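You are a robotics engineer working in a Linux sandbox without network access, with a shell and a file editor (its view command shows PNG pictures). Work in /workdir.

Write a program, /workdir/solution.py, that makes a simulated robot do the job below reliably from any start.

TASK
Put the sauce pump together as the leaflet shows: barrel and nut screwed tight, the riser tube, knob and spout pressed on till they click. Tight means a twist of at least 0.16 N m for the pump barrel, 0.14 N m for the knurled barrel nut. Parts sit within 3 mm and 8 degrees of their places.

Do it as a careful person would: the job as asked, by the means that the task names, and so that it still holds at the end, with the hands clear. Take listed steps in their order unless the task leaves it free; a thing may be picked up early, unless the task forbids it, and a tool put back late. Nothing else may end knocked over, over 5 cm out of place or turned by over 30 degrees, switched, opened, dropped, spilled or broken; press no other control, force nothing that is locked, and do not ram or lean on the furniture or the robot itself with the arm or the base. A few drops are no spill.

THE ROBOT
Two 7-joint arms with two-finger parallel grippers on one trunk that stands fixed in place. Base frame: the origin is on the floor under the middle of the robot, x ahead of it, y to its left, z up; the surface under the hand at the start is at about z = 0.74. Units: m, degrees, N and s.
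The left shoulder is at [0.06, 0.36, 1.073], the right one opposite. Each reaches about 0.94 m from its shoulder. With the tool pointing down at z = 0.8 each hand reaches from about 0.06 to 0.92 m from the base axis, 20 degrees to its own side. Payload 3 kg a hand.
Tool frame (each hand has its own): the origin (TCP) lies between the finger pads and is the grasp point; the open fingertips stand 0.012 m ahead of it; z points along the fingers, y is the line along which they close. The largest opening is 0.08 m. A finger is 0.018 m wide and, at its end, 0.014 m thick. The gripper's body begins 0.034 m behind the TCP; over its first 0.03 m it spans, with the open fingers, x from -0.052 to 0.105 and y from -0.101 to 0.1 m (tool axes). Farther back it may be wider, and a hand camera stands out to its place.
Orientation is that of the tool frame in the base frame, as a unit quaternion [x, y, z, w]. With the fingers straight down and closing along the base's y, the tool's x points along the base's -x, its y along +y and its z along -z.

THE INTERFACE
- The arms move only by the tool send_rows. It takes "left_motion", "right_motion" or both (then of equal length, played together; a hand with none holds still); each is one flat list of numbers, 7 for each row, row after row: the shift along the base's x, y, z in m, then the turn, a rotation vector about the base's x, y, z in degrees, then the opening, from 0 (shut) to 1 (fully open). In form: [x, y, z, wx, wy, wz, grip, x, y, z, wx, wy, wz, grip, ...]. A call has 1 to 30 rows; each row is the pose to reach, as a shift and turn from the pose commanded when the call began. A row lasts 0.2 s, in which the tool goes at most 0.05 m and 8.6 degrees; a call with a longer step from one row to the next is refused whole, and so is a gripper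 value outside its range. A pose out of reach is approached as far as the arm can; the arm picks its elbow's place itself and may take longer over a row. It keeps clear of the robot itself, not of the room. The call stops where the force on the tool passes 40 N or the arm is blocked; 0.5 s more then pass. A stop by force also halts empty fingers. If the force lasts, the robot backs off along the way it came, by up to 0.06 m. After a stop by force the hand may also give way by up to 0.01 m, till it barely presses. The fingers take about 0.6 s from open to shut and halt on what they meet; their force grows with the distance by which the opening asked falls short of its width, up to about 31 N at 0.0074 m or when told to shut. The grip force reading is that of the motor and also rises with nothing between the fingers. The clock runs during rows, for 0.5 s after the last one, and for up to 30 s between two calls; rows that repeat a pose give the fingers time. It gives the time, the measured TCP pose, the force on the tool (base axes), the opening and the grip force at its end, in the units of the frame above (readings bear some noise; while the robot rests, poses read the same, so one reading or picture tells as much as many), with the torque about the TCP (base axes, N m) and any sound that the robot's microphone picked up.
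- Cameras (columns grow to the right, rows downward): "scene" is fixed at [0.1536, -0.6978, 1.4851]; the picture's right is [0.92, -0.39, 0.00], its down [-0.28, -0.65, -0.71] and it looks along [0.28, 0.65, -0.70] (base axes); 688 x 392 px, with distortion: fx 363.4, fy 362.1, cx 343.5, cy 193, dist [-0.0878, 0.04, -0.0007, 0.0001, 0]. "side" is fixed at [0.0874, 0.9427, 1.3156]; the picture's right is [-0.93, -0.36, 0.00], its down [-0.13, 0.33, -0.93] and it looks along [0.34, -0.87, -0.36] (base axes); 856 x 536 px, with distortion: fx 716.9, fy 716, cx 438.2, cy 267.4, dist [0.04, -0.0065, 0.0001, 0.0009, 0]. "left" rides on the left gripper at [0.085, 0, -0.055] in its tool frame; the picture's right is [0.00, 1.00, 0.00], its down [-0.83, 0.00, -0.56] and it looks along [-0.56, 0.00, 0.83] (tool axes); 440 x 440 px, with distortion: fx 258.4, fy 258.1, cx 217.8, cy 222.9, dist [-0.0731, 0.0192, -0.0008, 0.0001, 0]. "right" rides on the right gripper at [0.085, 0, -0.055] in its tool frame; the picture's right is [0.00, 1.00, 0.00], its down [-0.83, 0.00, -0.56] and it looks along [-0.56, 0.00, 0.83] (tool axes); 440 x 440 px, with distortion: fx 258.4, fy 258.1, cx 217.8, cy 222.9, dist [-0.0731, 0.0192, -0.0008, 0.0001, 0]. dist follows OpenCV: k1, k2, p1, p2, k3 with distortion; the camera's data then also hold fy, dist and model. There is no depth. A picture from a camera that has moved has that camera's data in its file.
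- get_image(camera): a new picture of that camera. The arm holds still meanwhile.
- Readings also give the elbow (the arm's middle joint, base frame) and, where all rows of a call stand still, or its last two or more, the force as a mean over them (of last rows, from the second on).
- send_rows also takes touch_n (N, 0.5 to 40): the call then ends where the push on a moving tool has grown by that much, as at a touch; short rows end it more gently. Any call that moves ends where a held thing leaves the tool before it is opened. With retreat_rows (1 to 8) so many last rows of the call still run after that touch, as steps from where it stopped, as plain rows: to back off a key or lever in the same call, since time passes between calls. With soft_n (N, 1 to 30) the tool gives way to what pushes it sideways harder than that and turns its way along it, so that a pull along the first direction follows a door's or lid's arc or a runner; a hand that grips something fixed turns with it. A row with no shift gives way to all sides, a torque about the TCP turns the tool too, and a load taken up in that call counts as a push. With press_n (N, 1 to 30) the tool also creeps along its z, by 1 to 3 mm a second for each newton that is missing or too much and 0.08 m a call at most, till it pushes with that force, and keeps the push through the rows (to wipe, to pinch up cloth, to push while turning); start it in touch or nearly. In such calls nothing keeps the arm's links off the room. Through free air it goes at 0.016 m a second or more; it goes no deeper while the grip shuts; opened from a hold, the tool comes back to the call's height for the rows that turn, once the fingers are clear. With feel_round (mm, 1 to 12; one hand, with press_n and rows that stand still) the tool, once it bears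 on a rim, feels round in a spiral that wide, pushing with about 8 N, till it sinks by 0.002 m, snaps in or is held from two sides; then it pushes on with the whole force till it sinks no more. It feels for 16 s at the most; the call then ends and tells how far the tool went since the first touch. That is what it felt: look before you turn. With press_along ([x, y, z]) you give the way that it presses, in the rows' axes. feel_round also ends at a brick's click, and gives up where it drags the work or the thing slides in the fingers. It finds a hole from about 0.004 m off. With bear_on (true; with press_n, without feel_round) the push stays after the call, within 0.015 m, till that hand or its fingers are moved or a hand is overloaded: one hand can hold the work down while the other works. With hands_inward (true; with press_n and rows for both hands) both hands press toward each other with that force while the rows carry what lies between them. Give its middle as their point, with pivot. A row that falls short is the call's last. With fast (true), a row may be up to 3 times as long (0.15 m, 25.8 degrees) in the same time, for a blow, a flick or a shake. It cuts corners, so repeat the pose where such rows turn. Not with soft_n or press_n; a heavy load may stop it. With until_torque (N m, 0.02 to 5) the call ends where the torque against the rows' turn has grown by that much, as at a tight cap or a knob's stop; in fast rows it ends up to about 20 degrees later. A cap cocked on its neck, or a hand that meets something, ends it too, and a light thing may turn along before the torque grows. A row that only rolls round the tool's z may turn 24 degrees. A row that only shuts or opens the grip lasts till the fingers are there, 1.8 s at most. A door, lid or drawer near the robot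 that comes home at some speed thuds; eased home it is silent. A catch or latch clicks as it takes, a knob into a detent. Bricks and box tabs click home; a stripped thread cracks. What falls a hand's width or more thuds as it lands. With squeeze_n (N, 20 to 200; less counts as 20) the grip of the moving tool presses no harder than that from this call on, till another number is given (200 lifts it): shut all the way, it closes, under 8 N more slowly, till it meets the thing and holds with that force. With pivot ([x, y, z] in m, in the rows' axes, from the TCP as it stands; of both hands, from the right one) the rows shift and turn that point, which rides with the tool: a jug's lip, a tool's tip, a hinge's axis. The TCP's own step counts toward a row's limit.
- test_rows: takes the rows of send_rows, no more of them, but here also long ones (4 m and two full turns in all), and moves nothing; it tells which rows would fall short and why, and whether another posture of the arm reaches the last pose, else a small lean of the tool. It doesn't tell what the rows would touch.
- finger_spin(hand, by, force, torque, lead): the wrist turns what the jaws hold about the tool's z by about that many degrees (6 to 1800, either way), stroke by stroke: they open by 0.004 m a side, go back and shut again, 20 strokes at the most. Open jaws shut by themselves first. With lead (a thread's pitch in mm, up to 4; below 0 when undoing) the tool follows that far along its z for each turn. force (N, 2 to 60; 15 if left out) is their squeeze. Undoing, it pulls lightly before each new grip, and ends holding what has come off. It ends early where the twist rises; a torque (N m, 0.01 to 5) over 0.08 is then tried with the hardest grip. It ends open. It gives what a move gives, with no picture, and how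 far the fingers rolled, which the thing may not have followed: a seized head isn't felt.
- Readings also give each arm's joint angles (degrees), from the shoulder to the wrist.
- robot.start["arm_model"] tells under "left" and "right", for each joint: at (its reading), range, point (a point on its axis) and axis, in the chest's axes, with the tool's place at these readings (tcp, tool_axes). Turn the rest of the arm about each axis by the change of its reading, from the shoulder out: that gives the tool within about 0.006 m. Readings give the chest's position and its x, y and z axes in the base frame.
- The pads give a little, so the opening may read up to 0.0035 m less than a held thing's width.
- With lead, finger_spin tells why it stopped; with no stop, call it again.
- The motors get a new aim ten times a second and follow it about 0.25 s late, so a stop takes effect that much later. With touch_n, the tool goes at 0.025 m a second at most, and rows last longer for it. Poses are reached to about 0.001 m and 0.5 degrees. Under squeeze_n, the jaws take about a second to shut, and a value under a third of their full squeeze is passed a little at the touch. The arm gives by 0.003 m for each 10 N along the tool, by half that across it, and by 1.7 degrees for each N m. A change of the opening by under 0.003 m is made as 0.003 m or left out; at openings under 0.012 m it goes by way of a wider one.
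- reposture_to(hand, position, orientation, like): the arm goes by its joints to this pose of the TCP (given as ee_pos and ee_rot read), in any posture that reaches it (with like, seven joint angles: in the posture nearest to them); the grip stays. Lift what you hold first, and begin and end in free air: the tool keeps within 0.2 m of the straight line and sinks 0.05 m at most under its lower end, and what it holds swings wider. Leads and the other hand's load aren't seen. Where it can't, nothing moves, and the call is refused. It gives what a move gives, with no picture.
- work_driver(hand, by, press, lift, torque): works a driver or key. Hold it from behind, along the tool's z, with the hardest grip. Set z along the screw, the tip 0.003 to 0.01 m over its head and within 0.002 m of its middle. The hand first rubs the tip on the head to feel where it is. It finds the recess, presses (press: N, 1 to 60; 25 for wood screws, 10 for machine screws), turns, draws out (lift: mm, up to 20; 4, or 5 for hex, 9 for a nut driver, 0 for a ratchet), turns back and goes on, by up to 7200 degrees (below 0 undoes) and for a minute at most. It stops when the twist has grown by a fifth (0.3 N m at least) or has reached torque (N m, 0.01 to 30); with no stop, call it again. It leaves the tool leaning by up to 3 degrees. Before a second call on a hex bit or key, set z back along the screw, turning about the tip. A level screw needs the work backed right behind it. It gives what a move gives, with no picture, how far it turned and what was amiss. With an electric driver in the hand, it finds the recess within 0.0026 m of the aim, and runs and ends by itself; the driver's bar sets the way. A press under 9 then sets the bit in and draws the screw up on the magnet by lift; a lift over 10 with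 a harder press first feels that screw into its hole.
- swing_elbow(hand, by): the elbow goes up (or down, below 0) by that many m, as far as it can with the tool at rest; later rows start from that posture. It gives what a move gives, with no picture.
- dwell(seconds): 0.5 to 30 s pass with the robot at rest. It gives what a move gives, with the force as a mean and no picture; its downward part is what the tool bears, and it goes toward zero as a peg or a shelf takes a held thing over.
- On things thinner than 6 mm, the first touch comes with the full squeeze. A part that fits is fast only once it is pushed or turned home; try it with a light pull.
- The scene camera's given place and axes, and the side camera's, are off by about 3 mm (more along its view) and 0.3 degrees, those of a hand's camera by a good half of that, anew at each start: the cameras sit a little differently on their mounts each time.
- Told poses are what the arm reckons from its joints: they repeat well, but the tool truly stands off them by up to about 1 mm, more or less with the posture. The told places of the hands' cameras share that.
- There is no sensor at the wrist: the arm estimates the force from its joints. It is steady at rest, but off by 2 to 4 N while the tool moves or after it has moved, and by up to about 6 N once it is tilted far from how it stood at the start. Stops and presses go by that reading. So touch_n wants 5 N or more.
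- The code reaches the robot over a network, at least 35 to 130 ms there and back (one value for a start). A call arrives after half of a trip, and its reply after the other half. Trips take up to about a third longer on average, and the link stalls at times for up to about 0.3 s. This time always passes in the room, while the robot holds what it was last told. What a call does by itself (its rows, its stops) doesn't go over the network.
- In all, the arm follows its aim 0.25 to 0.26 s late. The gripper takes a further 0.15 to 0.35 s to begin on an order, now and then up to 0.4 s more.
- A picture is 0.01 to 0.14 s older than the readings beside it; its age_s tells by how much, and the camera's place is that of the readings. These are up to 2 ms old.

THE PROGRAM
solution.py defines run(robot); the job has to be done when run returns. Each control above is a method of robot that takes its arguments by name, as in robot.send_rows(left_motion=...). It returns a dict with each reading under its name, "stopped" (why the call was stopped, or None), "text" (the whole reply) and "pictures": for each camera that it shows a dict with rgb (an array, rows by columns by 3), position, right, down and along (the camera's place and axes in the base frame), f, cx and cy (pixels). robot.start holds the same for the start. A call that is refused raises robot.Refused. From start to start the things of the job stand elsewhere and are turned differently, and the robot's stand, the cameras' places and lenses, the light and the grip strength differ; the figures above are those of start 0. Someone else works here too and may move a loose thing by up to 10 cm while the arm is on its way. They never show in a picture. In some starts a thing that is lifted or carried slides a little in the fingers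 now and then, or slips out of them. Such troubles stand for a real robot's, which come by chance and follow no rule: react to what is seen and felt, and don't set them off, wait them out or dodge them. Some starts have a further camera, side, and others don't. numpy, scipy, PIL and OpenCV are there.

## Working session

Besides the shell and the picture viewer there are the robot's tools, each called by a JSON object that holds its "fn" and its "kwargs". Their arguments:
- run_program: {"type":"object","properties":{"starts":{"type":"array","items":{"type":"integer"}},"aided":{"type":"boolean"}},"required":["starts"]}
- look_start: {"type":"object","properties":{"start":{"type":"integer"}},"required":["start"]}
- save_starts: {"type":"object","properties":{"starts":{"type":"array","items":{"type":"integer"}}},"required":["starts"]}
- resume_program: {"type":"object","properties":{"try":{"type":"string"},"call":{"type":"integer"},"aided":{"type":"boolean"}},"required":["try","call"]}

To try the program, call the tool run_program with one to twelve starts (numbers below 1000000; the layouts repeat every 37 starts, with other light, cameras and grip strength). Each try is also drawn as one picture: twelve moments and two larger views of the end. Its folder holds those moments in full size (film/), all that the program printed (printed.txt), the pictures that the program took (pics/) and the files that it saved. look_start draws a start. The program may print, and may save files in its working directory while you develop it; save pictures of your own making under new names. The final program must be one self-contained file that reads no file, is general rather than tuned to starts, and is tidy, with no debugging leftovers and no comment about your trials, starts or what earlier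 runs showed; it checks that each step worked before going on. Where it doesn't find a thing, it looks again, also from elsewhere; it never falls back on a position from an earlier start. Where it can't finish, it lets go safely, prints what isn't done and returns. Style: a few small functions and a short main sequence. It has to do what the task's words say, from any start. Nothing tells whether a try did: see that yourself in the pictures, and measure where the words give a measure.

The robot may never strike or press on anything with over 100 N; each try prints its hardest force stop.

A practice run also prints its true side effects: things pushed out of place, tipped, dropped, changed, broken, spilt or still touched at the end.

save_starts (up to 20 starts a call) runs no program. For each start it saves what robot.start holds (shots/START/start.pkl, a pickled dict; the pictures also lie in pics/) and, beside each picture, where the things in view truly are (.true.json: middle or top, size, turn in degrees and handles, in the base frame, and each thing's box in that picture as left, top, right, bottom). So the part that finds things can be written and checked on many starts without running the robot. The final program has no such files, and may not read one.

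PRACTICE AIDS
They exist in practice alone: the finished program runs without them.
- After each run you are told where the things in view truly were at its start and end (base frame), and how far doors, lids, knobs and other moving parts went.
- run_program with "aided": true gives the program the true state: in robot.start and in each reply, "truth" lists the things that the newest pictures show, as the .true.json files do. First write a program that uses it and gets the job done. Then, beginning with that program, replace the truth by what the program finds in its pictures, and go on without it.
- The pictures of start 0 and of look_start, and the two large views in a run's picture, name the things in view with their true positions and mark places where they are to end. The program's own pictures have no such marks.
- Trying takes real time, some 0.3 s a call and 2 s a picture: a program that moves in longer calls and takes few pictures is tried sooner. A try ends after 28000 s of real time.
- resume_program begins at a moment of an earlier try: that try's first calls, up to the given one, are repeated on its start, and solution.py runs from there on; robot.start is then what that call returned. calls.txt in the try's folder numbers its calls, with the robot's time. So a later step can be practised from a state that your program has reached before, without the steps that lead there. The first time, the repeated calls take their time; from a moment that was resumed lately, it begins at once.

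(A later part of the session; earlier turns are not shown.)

```bash
cd /workdir && cat src/40_scene.py src/45_arms.py src/50_hands.py
```

```text
# ---------------------------------------------------------------- the scene

class Scene:
    """What is known to be where. Mounted parts are kept in the block's frame and count as a part of it.
    A trace is the point where a part was lost; decoys are points where something else was taken for it.
    Wound tells how many degrees a part has been screwed on."""

    def __init__(self):
        self.poses, self.mounted, self.traces = {}, {}, {}
        self.decoys, self.wound = collections.defaultdict(list), collections.Counter()

    def solids(self, name):
        extra = self.mounted if name == "block" else {}
        return SHAPES[name] + [solid.moved(pose) for part, pose in extra.items() if part not in SUNK for solid in SHAPES[part]]

    def bodies(self, but=None):
        return [(self.solids(name), pose) for name, pose in self.poses.items() if name != but]

    def fixtures(self):
        return [(SHAPES[name], pose) for name, pose in self.poses.items() if name in FIXTURES]

    def parts(self, but=None):
        return [(self.solids(name), pose) for name, pose in self.poses.items() if name != but and name not in FIXTURES]

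    def screens(self, but=None):
        """What may hide a part: the other parts and the boards' pegs."""
        return self.parts(but) + [(solids[1:], pose) for solids, pose in self.fixtures()]

    def last_known(self, name):
        """The point on the table over which a thing was last known to be, or None."""
        point = self.poses[name][:3, 3] if name in self.poses else self.traces.get(name)
        return None if point is None else np.r_[point[:2], TABLE_Z]

    def place(self, name):
        return self.poses["block"] @ shift(0, PLACES[name].y * MM, PLACES[name].z * MM)

    def level(self):
        """A height that is clear of all parts."""
        return max([TABLE_Z + 0.15] + [top_of(*body) for body in self.parts()]) + 0.025

    def find(self, name, pictures, centre, span):
        """The likeliest pose of a part within the span round the centre, and the share of its edges that show."""
        solids, slack = self.solids(name), slack_of(name)
        masks = self.parts(name) + [(SHAPES["print"], pose) for key, pose in self.poses.items() if key == "leaflet"]
        clues = [Clues(picture, masks, self.fixtures(), COLOURS.get(name)) for picture in pictures]
        if len(clues) < 2:
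            return None, 0
        seeds = resting_poses(solids, ROLLS[name], clues, centre, span, 90000 if span > 0.1 else 20000)
        known = np.reshape(self.poses.get(name, []), (-1, 4, 4))
        if len(known):
            seeds = np.concatenate([seeds, varied(known, middle_of(solids), 1.5 * slack, 3000)])
        for decoy in self.decoys[name]:
            seeds = seeds[np.linalg.norm((seeds[:, :3] @ np.r_[middle_of(solids), 1] - decoy)[:, :2], axis=1) > 0.04 * (span > 0.1)]
        pose, share = self.likeliest(name, [*known, *breed(solids, seeds, clues, slack, self.fixtures())], clues)
        if name == "spout" and share:
            for rolls in (range(0, 360, 30), range(-20, 21, 10)):
                pose, share = self.likeliest(name, spun(pose, SPOUT_PIPE, rolls), clues)
        if name in LONG and share:
            hops = [shift(x * MM, y * MM) for x, y in itertools.product((0, 5, -5), repeat=2)]
            tips = [about(carry(pose, middle_of(solids)), turn(*np.cross(pose[:3, 2], UP) * degrees)) for degrees in (-12, -6, 6, 12)]
            pose, share = self.likeliest(name, [motion @ pose for motion in hops + tips], clues)
        return pose, share

    def likeliest(self, name, guesses, clues):
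        """Fits each guess, and gives the one that agrees best with the pictures and with resting on something."""
        solids, found = self.solids(name), [self.refine(name, guess, [clue.picture for clue in clues]) for guess in guesses]
        if not found:
            return None, 0
        poses, shares = map(np.array, zip(*found))
        scores = shares + rating(clues, sketch_of(solids), poses, 1.5)
        return found[np.argmax(scores - unrest(skin_of(solids, 3 * MM), poses, self.fixtures(), 4))]

    def refine(self, name, guess, pictures, reaches=FINE):
        """Fits a part; one that stands nearly upright is taken to stand quite so."""
        solids, slack, screens = self.solids(name), slack_of(name) * (1, 1, 0.3, 0.5, 0.5, 1), self.screens(name)
        pose, share = fit(solids, guess, pictures, slack, screens, reaches)
        if name in ALIKE_AT_BOTH_ENDS and pose[2, 2] < 0:
            pose = pose @ about(middle_of(solids), DOWN)
        if 0.1 < angle(pose[:3, 2], UP) < 7:
            upright = about(carry(pose, middle_of(solids)), swing(pose[:3, 2], UP)) @ pose
            upright, upright_share = fit(solids, upright, pictures, slack * (1, 1, 1, 0.002, 0.002, 1), screens)
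            if upright_share > 0.9 * share:
                return upright, upright_share
        return pose, share


def slack_of(name):
    """Steps in place and turn that move a thing's edges about equally far."""
    degrees = np.degrees(6 * MM / np.linalg.norm(np.ptp(corners_of(SHAPES[name]), axis=0)))
    on_table = name in ("block", "leaflet")
    return leeway(3, 0.3 if on_table else 3, 0.01 if on_table or name in BALLS else degrees, degrees)


def find_leaflet(pictures, boards):
    """The leaflet stands behind the boards."""
    middle = np.mean([pose[:3, 3] for _, pose in boards], 0)
    places = middle + (0.25, 0, 0) + RANDOM.uniform(-0.25, 0.25, (100000, 3)) * (1, 1, 0)
    seeds = poses_at(places, np.outer(RANDOM.uniform(-0.5, 0.5, len(places)), UP))
    guesses = breed(SHAPES["leaflet"], seeds, [Clues(picture, boards, []) for picture in pictures], slack_of("leaflet"))
    return best_fit(SHAPES["leaflet"], guesses, pictures, slack_of("leaflet"))


# ---------------------------------------------------------------- the arms

class Arm:
    """The kinematics of one arm. Methods take rows of joint angles in degrees."""
    SEEDS = np.array([(0, 10, swivel, 120, wrist, 50, roll) for swivel in (0, 30, -30) for wrist in (0, 90, -90) for roll in (-150, -45, 60)], float)

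    def __init__(self, start, side):
        model, chest = start["arm_model"][side], pose_from(start["chest position"], start["chest axes"])
        self.points, self.axes = carry(chest, model["point"]), unit(model["axis"] @ chest[:3, :3].T)
        self.at, self.limits = np.array(model["at"]), np.transpose(model["range"])
        self.tool = chest @ pose_from(model["tcp"], model["tool_axes"])

    def links(self, joints):
        """How each link has moved since the start."""
        turns = (np.radians(joints - self.at)[..., None] * self.axes).reshape(-1, 3)
        moves = poses_at(np.tile(self.points, (len(joints), 1)), turns).reshape(-1, 7, 4, 4) @ [shift(*-point) for point in self.points]
        return np.stack(list(itertools.accumulate(moves.swapaxes(0, 1), np.matmul)), 1)

    def tools(self, joints):
        return self.links(joints)[:, -1] @ self.tool

    def sweep(self, *rows):
        """The tool's poses, a short step apart, while the joints move evenly from each row to the next."""
        poses = self.tools(np.vstack([np.linspace(start[0], end[0], 300) for start, end in zip(rows, rows[1:])]))
        steps = np.cumsum([max(apart(a, b) / 0.03, turn_between(a, b) / 6) for a, b in zip(poses, poses[1:])]).astype(int)
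        return list(poses[1:][np.diff(steps, append=-1) != 0])

    def solve(self, goal, joints, free=(1, 1, 1, 1, 1, 1, 1)):
        """Moves the free joints as little as needed to bring the tool to the goal; gives the rows and a cost for each."""
        for _ in range(40):
            links = self.links(joints)
            tools, axes = links[:, -1] @ self.tool, np.einsum("njab,jb->nja", links[..., :3, :3], self.axes)
            points = np.einsum("njab,jb->nja", links[..., :3, :3], self.points) + links[..., :3, 3]
            error = np.c_[goal[:3, 3] - tools[:, :3, 3], 0.2 * Rotation.from_matrix(goal[:3, :3] @ tools[:, :3, :3].swapaxes(1, 2)).as_rotvec()]
            missed = np.linalg.norm(error, axis=1) > 1 * MM
            if not missed.any():
                break
            slopes = np.dstack([np.cross(axes, tools[:, None, :3, 3] - points), 0.2 * axes]) * np.c_[list(free)]
            step = slopes @ np.linalg.solve(slopes.swapaxes(1, 2) @ slopes + 1e-4 * np.eye(6), error[..., None])
            joints = np.clip(joints + np.clip(np.degrees(step[..., 0]), -25, 25), *self.limits)
        room = np.minimum(joints - self.limits[0], self.limits[1] - joints)
        elbow = points[:, 3] - self.points[0]
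        awkward = missed | (room.min(1) < 4) | (abs(joints[:, 4]) > 125) | (elbow[:, 1] * np.sign(self.points[0, 1]) > 0.11) | (elbow[:, 2] < 0)
        return joints, np.where(awkward, np.inf, np.exp(-room / 15).sum(1) + abs(joints[:, 2]) / 30 + abs(joints[:, 4]) / 200)

    def trace(self, joints, poses):
        """Follows the poses from each row; gives the last rows and the highest costs on the way."""
        worst = np.zeros(len(joints))
        for pose in poses:
            joints, costs = self.solve(pose, joints)
            worst = np.maximum(worst, costs)
        return joints, worst

    def posture(self, goal, *further):
        """The easiest row at the goal from which the further poses can be followed, and its cost: endless if there is none."""
        joints, costs = self.solve(goal, self.SEEDS, free=(1, 1, 0, 1, 1, 1, 1))
        if costs.min() < np.inf:
            costs[costs < np.inf] += self.trace(joints[costs < np.inf], further)[1]
        return joints[[costs.argmin()]], costs.min()

    def lifted(self, pose, joints, height):
        """The pose raised toward that height as far as the arm goes with ease, and the row there."""
        for higher in lines(pose, shift(z=max(0, height - pose[2, 3])) @ pose, step=0.02):
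            moved, costs = self.solve(higher, joints)
            if costs[0] == np.inf and (self.solve(pose, joints)[1][0] < np.inf or abs(moved - joints).max() > 10):
                break
            pose, joints = higher, moved
        return pose, joints


# ---------------------------------------------------------------- the hands

PALM_SKIN = skin_of(PALM, 7 * MM)


def tool_at(x, y, z, yaw=0.0):
    return shift(x, y, z) @ turn(z=yaw) @ DOWN


@functools.lru_cache(None)
def finger_skin(millimetres):
    return skin_of(fingers(millimetres * MM), 3 * MM)


@functools.lru_cache(None)
def part_skin(name):
    return skin_of(SHAPES[name], 6 * MM)


def crowding(pose, opening, bodies):
    """A cost for the gripper's nearness to the bodies; endless if it might touch them."""
    tips = gaps(carry(pose, finger_skin(round(opening / MM))), bodies)
    if tips.min() < 1 * MM:
        return np.inf
    palm = gaps(carry(pose, PALM_SKIN), bodies).min()
    return np.exp(-tips / (4 * MM)).sum() / 10 + 6 * np.exp(-palm / (5 * MM)) if palm > 2.5 * MM else np.inf


class Link:
    """The robot, with its latest readings and the number of clicks heard."""

    def __init__(self, robot):
        self.robot, self.readings, self.clicks = robot, dict(robot.start), 0

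    def call(self, control, **arguments):
        try:
            reply = getattr(self.robot, control)(**arguments)
        except self.robot.Refused as refusal:
            raise Trouble(f"the robot refused {control}: {refusal}") from refusal
        self.readings.update(reply)
        self.clicks += any(sound in str(reply.get("heard")) for sound in ("snap", "click"))
        return reply


class Hand:
    """One arm with its gripper and camera. While it holds a part, hold is that part's pose in the tool frame."""

    def __init__(self, link, scene, side):
        self.link, self.scene, self.side, self.arm = link, scene, side, Arm(link.readings, side)
        self.sign, self.shoulder = 1 if side == "left" else -1, self.arm.points[0]
        self.aim, self.opening, self.lens, self.failures = self.pose, OPEN, CAMERA[:3, 3], []
        self.other = self.part = self.grasp = self.hold = None

    def read(self, key):
        return self.link.readings[f"{self.side}_{key}"]

    @property
    def pose(self):
        return poses_at([self.read("ee_pos")], [Rotation.from_quat(self.read("ee_rot")).as_rotvec()])[0]

    @property
    def joints(self):
        return np.array([self.read("joint angles")])

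    def bodies(self):
        """The gripper and what it holds."""
        held = [(SHAPES[self.part], self.pose @ self.hold)] if self.part else []
        return [(PALM + fingers(self.read("gripper_width")), self.pose), *held]

    def skin(self):
        """Points on the gripper and what it holds, in the tool frame."""
        held = [carry(self.hold, part_skin(self.part))] if self.part else []
        return np.vstack([PALM_SKIN, finger_skin(round(max(self.opening, self.read("gripper_width")) / MM)), *held])

    def easy_yaw(self, point):
        """The tool's yaw at that point with the wrist in the middle of its range."""
        way = point - self.shoulder
        return np.degrees(np.arctan2(way[1], way[0])) - 45 * self.sign

    def strain(self, pose):
        """A rough cost for how awkward a pose is for the arm, and for being like one in which something went wrong."""
        wrist = carry(pose, -0.2 * UP)
        roll = wrapped(heading(swing(pose[:3, 2], -UP) @ pose @ DOWN) - self.easy_yaw(wrist))
        cost = (roll / 130) ** 4 + angle(pose[:3, 2], -UP) / 30 + np.exp((abs(np.linalg.norm(wrist - self.shoulder) - 0.52) - 0.2) / 0.04)
        return cost + 2 * sum(apart(pose, failure) < 0.1 and turn_between(pose, failure) < 20 for failure in self.failures)

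    def motion(self, poses):
        """The rows for these poses, with turns that count on beyond half a turn."""
        rows, turned = [], np.zeros(3)
        for pose in poses:
            short = rotation_vector(pose @ inverse(self.aim))
            turned = min((short, short - 360 * unit(short)), key=lambda vector: np.linalg.norm(vector - turned))
            rows += [*(pose - self.aim)[:3, 3], *turned, self.opening / OPEN]
        return {f"{self.side}_motion": [float(value) for value in rows]}

    def check_grip(self, stopped):
        if "left the tool" in str(stopped):
            self.link.call("dwell", seconds=1)
        if self.part and not self.grips():
            part, self.part = self.part, None
            self.scene.traces[part] = self.pose[:3, 3]
            raise Trouble(f"the {part} left the {self.side} hand")

    def follow(self, poses, **options):
        """Goes through the poses; tells why it stopped early, if it did."""
        stopped = None
        while poses and not stopped:
            turned = np.cumsum([turn_between(a, b) for a, b in zip([self.aim, *poses], poses[:30])])
            now, poses = poses[:sum(turned < 175)], poses[sum(turned < 175):]
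            reply = self.link.call("send_rows", **self.motion(now), **options)
            stopped = reply["stopped"] or ("out of reach" if "out of reach" in reply["text"] else None)
            self.aim = self.pose if stopped or "press_n" in options else now[-1]
        self.check_grip(stopped)
        return stopped

    def pass_through(self, poses):
        stopped = self.follow(poses)
        if stopped:
            raise Trouble(f"the {self.side} hand did not get through: {stopped}")

    def move(self, *corners, step=0.045):
        """Goes through free air in straight lines."""
        self.pass_through(lines(self.aim, *corners, step=step))

    def reposture(self, goal, joints):
        """Goes through free air by the joints. Where the robot declines, as it does to tip a held part far, rows trace the same way first."""
        place = {"position": goal[:3, 3].tolist(), "orientation": Rotation.from_matrix(goal[:3, :3]).as_quat().tolist()}
        for _ in range(2):
            try:
                stopped = self.link.call("reposture_to", hand=self.side, like=joints[0].tolist(), **place)["stopped"]
            except Trouble:
                self.pass_through(self.arm.sweep(self.joints, joints))
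                continue
            self.aim = self.pose if stopped else goal
            self.check_grip(stopped)
            if stopped:
                raise Trouble(f"the {self.side} arm did not get through: {stopped}")
            break

    def effort(self, goal, *further):
        return self.arm.posture(goal, *further)[1]

    def clears(self, poses):
        """Whether the gripper and its load keep off everything on that way, and more so far from its ends."""
        room, steps = least_gaps(self.skin()[::3], poses, self.scene.bodies() + self.other.bodies()), np.arange(len(poses))
        return (room > np.minimum(9 + 5 * np.minimum(steps, steps[::-1]), 20) * MM).all()

    def arrives(self, goal, *further):
        """Goes up, across over all things and down to the goal, if the arm can go on from there through the further poses.
        It crosses in a straight line where that leaves the elbow well placed, and swings up from the shoulder where the tool
        can't rise far enough. Balls, which bounce, are carried low and slowly."""
        (posture, effort), ball = self.arm.posture(goal, *further), self.part in BALLS
        lowest = (TABLE_Z + 0.04 if ball else self.scene.level()) - min((self.skin() @ pose[2, :3]).min() for pose in (self.aim, goal))
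        for rise, swung in [(rise, 0) for rise in np.arange(0, 0.2, 0.02)] + [(0, 8), (0, 16), (0, 28)] if effort < np.inf else ():
            (first, start), (last, end) = self.arm.lifted(self.aim, self.joints, lowest + rise), self.arm.lifted(goal, posture, lowest + rise)
            reached, costs = self.arm.trace(start, lines(first, last))
            straight = not swung and costs[0] < np.inf and abs(reached - end).max() < 20
            between = [row - (0, swung, 0, 0, 0, 0, 0) for row in (start, end) if swung]
            if self.clears(lines(first, last, step=0.03)[:-2] if straight else self.arm.sweep(start, *between, end)[:-1]):
                if not straight:
                    self.move(first)
                    for row in between:
                        self.reposture(self.arm.tools(row)[0], row)
                    self.reposture(last, end)
                self.move(*[first] * bool(straight), last, goal, step=0.012 if ball else 0.045)
                return True
        return False

    def travel(self, goal, *further):
        if not self.arrives(goal, *further):
            raise Trouble(f"the {self.side} hand has no way to {goal[:3, 3].round(2)}")

    def settle(self, goal):
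        """Goes to a pose close by and makes up for what the arm falls short of it."""
        for _ in range(2):
            self.aim = self.pose
            if apart(self.aim, goal) > 0.3 * MM or turn_between(self.aim, goal) > 0.3:
                self.move(goal)

    def creep(self, goal):
        """Goes slowly in a straight line to the goal or a touch; gives the way that is left."""
        way = unit(goal[:3, 3] - self.aim[:3, 3])
        while True:
            before = self.pose
            stopped = self.follow(lines(self.aim, goal, step=2.5 * MM), touch_n=6)
            left = (goal - self.pose)[:3, 3] @ way
            if stopped == "out of reach":
                raise Trouble(f"the {self.side} hand is at the end of its reach")
            if stopped:
                self.aim = shift(*-left * way) @ goal
            if not stopped or apart(before, self.pose) < 1 * MM or left < 0.5 * MM:
                return left

    def jaws(self, opening):
        self.opening = opening
        self.follow([self.aim])

    def grips(self):
        return abs(self.read("gripper_width") - self.opening) > 1.5 * MM

    def release(self, opening):
        self.part = None
        self.jaws(opening)

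    def park(self):
        """Takes the hand out of the way."""
        home = tool_at(0.36, 0.4 * self.sign, 1.1, yaw=-45 * self.sign)
        if apart(self.aim, home) > 0.01:
            self.travel(home)

    def look(self):
        data = self.link.call("get_image", camera=self.side)["pictures"][self.side]
        camera = pose_from(carry(self.pose, self.lens), [data["right"], data["down"], data["along"]])
        return Picture(data, camera, [(fingers(self.read("gripper_width"), 1.5), self.pose)])

    def views(self, point, rolls, height, aside=0.0):
        """Pictures from about that height over the point, with the fingers pointing down and moved aside toward the camera:
        one for each roll that the arm can take."""
        self.opening, inward = self.opening if self.part else OPEN, unit((self.shoulder - point) * (1, 1, 0))
        offsets = [nearer * inward + higher * UP for nearer in (0, 0.04, -0.04, 0.08, -0.08, 0.15) for higher in np.arange(0, 0.2, 0.015)]
        for roll in rolls:
            for place in point + height * UP + sorted(offsets, key=lambda offset: np.linalg.norm(offset * (2, 2, 1))):
                pose = tool_at(*place, yaw=self.easy_yaw(place) + roll * self.sign) @ shift(x=aside)
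                if gaps(carry(pose, self.skin()), self.scene.bodies()).min() > 20 * MM and self.arrives(pose):
                    yield self.look()
                    break

    def calibrate(self, pictures):
        """Finds where the lens really sits from where the pictures show the open fingers, and corrects the pictures."""
        last, tool = pictures[-1], self.pose
        data = {"rgb": np.mean([picture.image for picture in pictures], 0), "f": last.focal, "cx": last.centre[0], "cy": last.centre[1]}
        blend = Picture(data, inverse(tool) @ last.pose)
        guesses = [shift(*np.array(offset) * MM) for offset in itertools.product(range(-6, 7), range(-5, 6), range(-4, 5, 2))]
        guesses.sort(key=lambda guess: -blend.match(carry_edges(guess, PAD_EDGES[0].edges), 1.5)[2].sum())
        offset = best_fit(PAD_EDGES, guesses[:4], [blend], leeway(2, 2, 0.01, 0.01))[0][:3, 3]
        self.lens = self.lens - offset
        for picture in pictures:
            picture.pose = picture.pose @ shift(*-offset @ CAMERA[:3, :3])
```

```bash
cd /workdir && cat src/55_looking.py src/60_grasps.py
```

```text
# ---------------------------------------------------------------- finding things

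# The share of a part's edges that has to show. In the assembly, more is asked of parts whose edges lie close to those of others.
GLIMPSED, RECOGNISED, CERTAIN = 0.18, 0.25, 0.4
IN_PLACE = collections.defaultdict(lambda: 0.3, {**dict.fromkeys((*BALLS, "spring"), 0.2), **dict.fromkeys(("seal", "plunger", "green collar"), 0.38)})


class Cell:
    """The two hands and the scene before them."""

    def __init__(self, robot):
        self.link, self.scene = Link(robot), Scene()
        self.hands = [Hand(self.link, self.scene, side) for side in HANDS]
        self.hands[0].other, self.hands[1].other = self.hands[::-1]
        self.active = self.hands[0]

    def use(self, hand):
        hand.other.park()
        self.active = hand
        return hand

    def stand_back(self):
        for hand in sorted(self.hands, key=lambda hand: bool(hand.part)):
            hand.park()

    def nearer(self, point):
        """The hand on the point's side of the gap between the boards."""
        return self.hands[int(point[1] < np.mean([self.scene.poses[board][1, 3] for board in BOARDS]))]

    def observer(self, point):
        hand = self.nearer(point)
        return self.use(hand.other if hand.part else hand)


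def look_round(hand, centre):
    return list(hand.views(centre, (110, 20, -70, -140), 0.25, 0.06))


def find_boards(cell):
    """Looks over the table till both boards show; gives each hand's pictures."""
    pictures = [[], []]
    for x, y in ((0.42, 0.25), (0.32, 0.33), (0.55, 0.2)):
        for hand, own in zip(cell.hands, pictures):
            hand.travel(tool_at(x, y * hand.sign - 0.05, 1.12))
            own.append(hand.look())
        slabs = blue_slabs(sum(pictures, []))
        if len(slabs) == len(BOARDS):
            cell.scene.poses.update(zip(BOARDS, slabs), table=slabs[1], wall=slabs[1])
            return pictures
    raise Trouble("the boards are not to be seen")


def survey(cell):
    """Calibrates the hand cameras and finds the boards, the leaflet and all parts that show."""
    scene, pictures = cell.scene, find_boards(cell)
    for hand, board, own in zip(cell.hands, BOARDS, pictures):
        own += look_round(cell.use(hand), scene.poses[board][:3, 3])
        hand.calibrate(own)
        scene.poses[board] = fit(SHAPES[board][:1], scene.poses[board], own, leeway(10, 0.01, 0.01, 3), reaches=COARSE)[0]
    leaflet, share = find_leaflet(pictures[0][:-2] + pictures[1][:-2], [(SHAPES[board], scene.poses[board]) for board in BOARDS])
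    if share > 0.25:
        scene.poses["leaflet"] = leaflet
    for (board, names), own in zip(BOARDS.items(), pictures):
        for name in names:
            spot(scene, name, own, scene.poses[board][:3, 3])


def spot(scene, name, pictures, centre):
    pose, share = scene.find(name, pictures, centre, 0.33)
    if share > GLIMPSED:
        scene.poses[name] = pose
    return share > GLIMPSED


def inspect(cell, name, roll=0):
    """Looks at a thing from close by; gives the pictures if it is about where it was thought to be. A doubtful find is searched round again."""
    scene, centre = cell.scene, middle_of(cell.scene.solids(name))
    middle = carry(scene.poses[name], centre)
    pictures = list(cell.observer(middle).views(middle, (roll - 50, roll + 50), 0.07))
    pose, share = scene.find(name, pictures, middle, 0.035)
    if GLIMPSED < share < CERTAIN:
        scene.poses[name] = pose
        pose, share = scene.find(name, pictures, carry(pose, centre), 0.035)
    if share > RECOGNISED:
        scene.poses[name] = pose
        return pictures
    scene.decoys[name].append(middle)


def missing(scene, name, pictures):
    """Whether pictures that should show a part don't."""
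    solids, screens = scene.solids(name), scene.screens(name)
    shown = [picture for picture in pictures if len(picture.edges_of(solids, scene.poses[name], screens)) > 20]
    return len(shown) > 2 and scene.refine(name, scene.poses[name], shown)[1] < GLIMPSED


def locate(cell, name):
    """Finds a thing where it was, else round there, else anywhere on the table; gives close pictures of it."""
    scene = cell.scene
    pictures = name in scene.poses and inspect(cell, name)
    boards = [scene.poses[board][:3, 3] for board in sorted(BOARDS, key=lambda board: name not in BOARDS[board])]
    centres = [scene.last_known(name), *boards, *(np.mean(boards, 0) + (x, y, 0) for x, y in itertools.product((-0.12, 0.12), (0, 0.4, -0.4)))]
    for centre, roll in zip([centre for centre in centres if centre is not None], itertools.cycle((0, 80, -80))):
        if pictures:
            break
        around = look_round(cell.observer(centre), centre)
        moved = [part for part in PLACES if part != name and part in scene.poses and missing(scene, part, around)]
        for part in moved:
            scene.traces[part] = scene.poses.pop(part)[:3, 3]
        found = spot(scene, name, around, centre)
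        for part in moved:
            spot(scene, part, around, centre)
        pictures = found and inspect(cell, name, roll)
    if not pictures:
        raise Trouble(f"the {name} is not to be found")
    return pictures


def mate_of(scene, name):
    """The solids and pose of what a part goes onto."""
    mate = PLACES[name].mate
    return SHAPES[mate], scene.poses["block"] @ scene.mounted.get(mate, np.eye(4))


def measure_block(scene, pictures, held=()):
    """Fits the assembly to close pictures; tells whether it is about where it was."""
    guesses, screens = spun(scene.poses["block"], np.eye(4), (0, -3, 3, -6, 6, -10, -15, -20)), [*held, *scene.screens("block")]
    pose, share = best_fit(scene.solids("block"), guesses, pictures, leeway(2, 0.3, 0.01, 1), screens, COARSE[2:], favour=1.1)
    if share > RECOGNISED and apart(pose, scene.poses["block"]) < 8 * MM:
        scene.poses["block"] = pose
        return True
    return False


def study(cell, hand):
    """Measures the assembly with an empty hand, and looks for it if it has gone."""
    scene = cell.scene
    if "block" in scene.poses:
        top = np.r_[carry(scene.poses["block"], (0, -SOCKET_GAP * MM / 2, 0))[:2], top_of(scene.solids("block"), scene.poses["block"])]
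        if measure_block(scene, list(cell.use(hand).views(top, (50, -50), 0.05, -0.02))):
            return
    locate(cell, "block")


def height_in_place(cell, name):
    """How far above its place the part is seen in the assembly, or None if it isn't."""
    scene = cell.scene
    top = np.r_[scene.place(name)[:2, 3], top_of(SHAPES[name], scene.place(name))]
    for picture in cell.active.views(top, (0, 90, -90), 0.06, -0.07 if name in SUNK else 0):
        measure_block(scene, [picture], [(SHAPES[name], scene.place(name))])
        guesses = [shift(z=lift) @ scene.place(name) for lift in np.linspace(0, THREAD_LENGTH, 3 if name in SCREWED else 1)]
        pose, share = best_fit(SHAPES[name], guesses, [picture], leeway(0.7, 1, 0.01, 1), scene.screens(name))
        offset = (pose - scene.place(name))[:3, 3]
        if share > IN_PLACE[name] and np.hypot(*offset[:2]) < 3 * MM:
            return offset[2]


# ---------------------------------------------------------------- choosing grasps
# A handle is a round stretch of a part that the jaws can close on (or open into). The tool may spin round it, be pitched
# from along it to across it, stand back from it, and roll to pinch it by its faces. Only a final grasp, from the part's
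# top end, can set it in; the others serve to hand it over or to get it out of a tight spot.

Handle = collections.namedtuple("Handle", "frame width pitches backs spins inside rolls cost", defaults=(None, None, (0,), 0))
Grasp = collections.namedtuple("Grasp", "pose frame width ready shut final cost")
ALONG, ACROSS = (0, 15, -15), (90, -90, 72, -72, 108, -108)
ANYHOW = (*ALONG, 30, -30, 42, -42, 54, -54, *ACROSS, 150, -150, 180)
STANDOFF = 0.04


def up_by(millimetres, y=0):
    return shift(0, y * MM, millimetres * MM)


def along_shank(heights, width, backs, frame=np.eye(4)):
    """Handles for taking a long part across, the first being the best."""
    return [Handle(frame @ up_by(z), width, ACROSS, backs, cost=0.4 * index) for index, z in enumerate(heights)]


HANDLES = {
    "large ball": [Handle(up_by(11), 22, (0,), (8,))],
    "small ball": [Handle(up_by(8), 16, (0,), (8,))],
    "seal": [Handle(up_by(7), 3, (0,), (12,), inside=(0, 7))],
    "barrel": [Handle(up_by(81), 40, ALONG, (7.5,)), *along_shank((35, 20, 50), 40, (0, 4))],
    "riser": [Handle(up_by(112), 22, ALONG, (0,)), *along_shank((55, 42, 30, 63, 18, 93, 105), 22, (1, 4, 7.5)),
              Handle(up_by(77.75), 3.5, (90,), (23.3,), rolls=(90, -90), cost=9)],
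    "lid": [Handle(up_by(8, -29), 70.5, (0,), (8,), (90, 270), (60, 80))],
    "spring": [Handle(up_by(44), 31.5, ALONG, (6,)), *along_shank((15, 27), 31.5, (0, 4))],
    "plunger": [Handle(up_by(85), 13.6, ALONG, (3,)), *along_shank((45, 30, 60, 80), 13.6, (2, 5, 8))],
    "nut": [Handle(up_by(9), 49.6, ANYHOW, (7, 9, 11))],
    "yellow collar": [Handle(up_by(6), 29.4, ANYHOW, (8.5, 10.5, 12.5))],
    "green collar": [Handle(up_by(6), 29.4, ANYHOW, (8.5, 10.5, 12.5))],
    "knob": [Handle(up_by(9), 37.5, ANYHOW, (8, 10))],
    "spout": [Handle(up_by(18), 23.6, ALONG, (7, 9), (0, 180, 12, -12, 168, 192)),
              *along_shank((50, 40, 30), 11.2, (4, 6.5, 9), SPOUT_PIPE),
              Handle(up_by(4), 23.6, ACROSS, (3, 7), (90, 270, 70, 250, 110, 290), cost=4),
              Handle(up_by(4), 23.6, (180, 160, -160, 140, -140), (6, 8), cost=3)],
}


def grasps_of(name, pose):
    """All grasps of a part that lies in that pose, in the part's frame."""
    for handle in HANDLES[name]:
        spins = handle.spins or np.degrees(np.arctan2(*(pose @ handle.frame)[2, 1::-1])) + np.arange(0, 360, 15)
        openings = [handle.inside] if handle.inside else [(handle.width + room, 0) for room in (16, 7)]
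        for spin, pitch, roll in itertools.product(spins, handle.pitches, handle.rolls):
            frame, final = handle.frame @ turn(z=spin), abs(pitch) < 60
            tool, cost = frame @ turn(y=-pitch) @ DOWN @ turn(z=roll), handle.cost + (abs(pitch) / 10 if final else 7 + abs(abs(pitch) - 90) / 40)
            for back, (ready, shut) in itertools.product(handle.backs, openings):
                tight = (back - handle.backs[0]) / 3 + 1.5 * (ready < openings[0][0])
                yield Grasp(tool @ up_by(-back), frame, handle.width * MM, ready * MM, shut * MM, final, cost + tight)


def loose_opening(grasp):
    """The opening that lets the part go."""
    return grasp.ready if grasp.shut else grasp.width + 6 * MM


def standing_off(tool, distance=STANDOFF):
    return tool @ shift(z=-distance)


def cheapest(options, count, extra=lambda *option: 0):
    """The cheapest of the options (cost, hand, tool pose, ...), leaving out those much like a cheaper one.
    An extra cost is worked out only for those that come into question."""
    queue, taken = sorted((option[0], index, False) for index, option in enumerate(options)), []
    while queue and queue[0][0] < np.inf and len(taken) < count:
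        cost, index, complete = heapq.heappop(queue)
        hand, tool, *rest = options[index][1:]
        if any(hand is other and apart(tool, like) < 8 * MM and turn_between(tool, like) < 12 for other, like in taken):
            continue
        if complete:
            taken.append((hand, tool))
            yield hand, tool, *rest
        else:
            heapq.heappush(queue, (cost + extra(hand, tool, *rest), index, True))


def setting_in(name, place, hold):
    """The tool's pose at the end of setting a part in, before any turning."""
    tool = shift(z=THREAD_LENGTH * (name in SCREWED)) @ place @ inverse(hold)
    return shift(z=max(0, place[2, 3] + (PLACES[name].lowest - PLACES[name].z) * MM - tool[2, 3])) @ tool


def hovering(scene, name, tool, hold):
    """That pose raised till the part is just over its mate."""
    return shift(z=top_of(*mate_of(scene, name)) + 12 * MM - (tool @ hold)[2, 3]) @ tool


def setting_cost(hand, name, grasp, hold, tool):
    """A cost for the gripper's nearness to the assembly at that pose, and for the arm's effort."""
    room = crowding(tool, max(loose_opening(grasp), grasp.width), hand.scene.bodies(name))
    return room + hand.effort(hovering(hand.scene, name, tool, hold), tool) / 2 if room < np.inf else room


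def settings(hand, name, grasp, hold):
    """The ways to set the part in, the easiest first: the hand, the tool's pose and the part's turn about its own axis."""
    options = []
    for spin in [turn(z=spin) for spin in range(0, 1 if name in KEYED else 360, 15)]:
        tool = setting_in(name, hand.scene.place(name) @ spin, hold)
        options.append((hand.strain(tool), hand, tool, spin))
    return cheapest(options, 12, lambda _, tool, spin: setting_cost(hand, name, grasp, hold, tool))


def keyed_cost(hand, name, grasp):
    """What a grasp will cost when a part that goes in only one way round is set in."""
    if name not in KEYED or not grasp.final:
        return 0
    tool = setting_in(name, hand.scene.place(name), inverse(grasp.pose))
    return hand.strain(tool) + setting_cost(hand, name, grasp, inverse(grasp.pose), tool)


def meetings(giver, name, held, hold):
    """The giver's poses and the taker's grasps for handing a part over, the easiest first."""
    taker, giving, options = giver.other, [(PALM + fingers(held.ready), np.eye(4))], []
    for grasp in grasps_of(name, hold):
        taken = hold @ grasp.pose
        cost = grasp.cost + crowding(taken, grasp.ready, giving) if grasp.cost < 2.3 else np.inf
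        cost += keyed_cost(taker, name, grasp) if cost < np.inf else 0
        for slew, spin in itertools.product((0, 30, -30), range(0, 360, 20)) if cost < np.inf else ():
            toward = carry(turn(z=slew), (0, -giver.sign, 0))
            pose = turn(*toward * spin) @ swing(UP - taken[:3, 2], toward)
            if max(pose[2, 2], (pose @ taken)[2, 2]) < 0.1:
                lowest = min(carry(tool, PALM_SKIN[::10])[:, 2].min() for tool in (pose, pose @ taken))
                pose = shift(0.58, 0, giver.scene.level() - min(lowest, -0.08)) @ pose
                askew = sum(abs(tool[0, 2] - 0.15) for tool in (pose, pose @ taken))
                options.append((cost + giver.strain(pose) + taker.strain(pose @ taken) + 2 * askew, taker, pose @ taken, pose, grasp))
    for _, tool, pose, grasp in cheapest(options, 30):
        if giver.effort(pose, standing_off(pose, 0.08)) + taker.effort(standing_off(tool, 0.1), tool) < np.inf:
            yield pose, grasp


def choose_pick(cell, name):
    """The hand, tool pose and grasp for picking a part up; if possible so that it can then be set in or handed over."""
    scene, options, makeshifts = cell.scene, [], []
    found, bodies = scene.poses[name], scene.bodies(name)
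    for pose in [found] + [found @ about(middle_of(SHAPES[name]), DOWN)] * (name in ALIKE_AT_BOTH_ENDS):
        for grasp in grasps_of(name, pose):
            tool = pose @ grasp.pose
            if tool[2, 2] < -0.64:
                options += [(grasp.cost + hand.strain(tool) + 4 * (hand is not cell.nearer(tool[:3, 3])), hand, tool, grasp) for hand in cell.hands]
    for hand, tool, grasp in cheapest(options, 150, lambda hand, tool, grasp: crowding(tool, grasp.ready, bodies) + min(keyed_cost(hand, name, grasp), 8)):
        if crowding(standing_off(tool), grasp.ready, bodies) + hand.effort(standing_off(tool), tool, shift(z=0.1) @ tool) < np.inf:
            if any((settings if grasp.final else meetings)(hand, name, grasp, inverse(grasp.pose))):
                return hand, tool, grasp
            makeshifts.append((hand, tool, grasp))
    if not makeshifts:
        raise Trouble(f"there is no way to grasp the {name}")
    return makeshifts[0]


def strokes_ahead(stroke):
    """The poses that try out a stroke: from standing off, and twice forth and back."""
    return standing_off(stroke[0]), *(stroke[::3] + stroke[::-3]) * 2


def choose_stroke(cell, name, opening):
    """A hand and the tool poses of a long and easy stroke that turns a screwed part clockwise."""
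    place, bodies, options = shift(z=THREAD_LENGTH / 2) @ cell.scene.place(name), cell.scene.bodies(name), []
    grips = [up_by(91) @ DOWN] if name == "barrel" else [up_by(15) @ turn(y=pitch) @ DOWN @ up_by(-6) for pitch in (44, -44)]
    for hand, grip in itertools.product(cell.hands, grips):
        tools = [place @ turn(z=-STROKE_STEP * index) @ grip for index in range(360 // STROKE_STEP)]
        costs = [crowding(tool, opening, bodies) + hand.strain(tool) for tool in tools]
        for count, first in itertools.product((36, 24, 18, 12), range(0, len(tools), 3)):
            arc = np.arange(first, first + count) % len(tools)
            stroke = [shift(z=-THREAD_PITCH * step / len(tools)) @ tools[index] for step, index in enumerate(arc)]
            options.append((np.take(costs, arc).mean() + 60 / count, hand, stroke[0], stroke))
    for hand, _, stroke in cheapest(options, 1, lambda hand, _, stroke: hand.effort(*strokes_ahead(stroke))):
        return hand, stroke
    raise Trouble(f"there is no way to turn the {name}")
```

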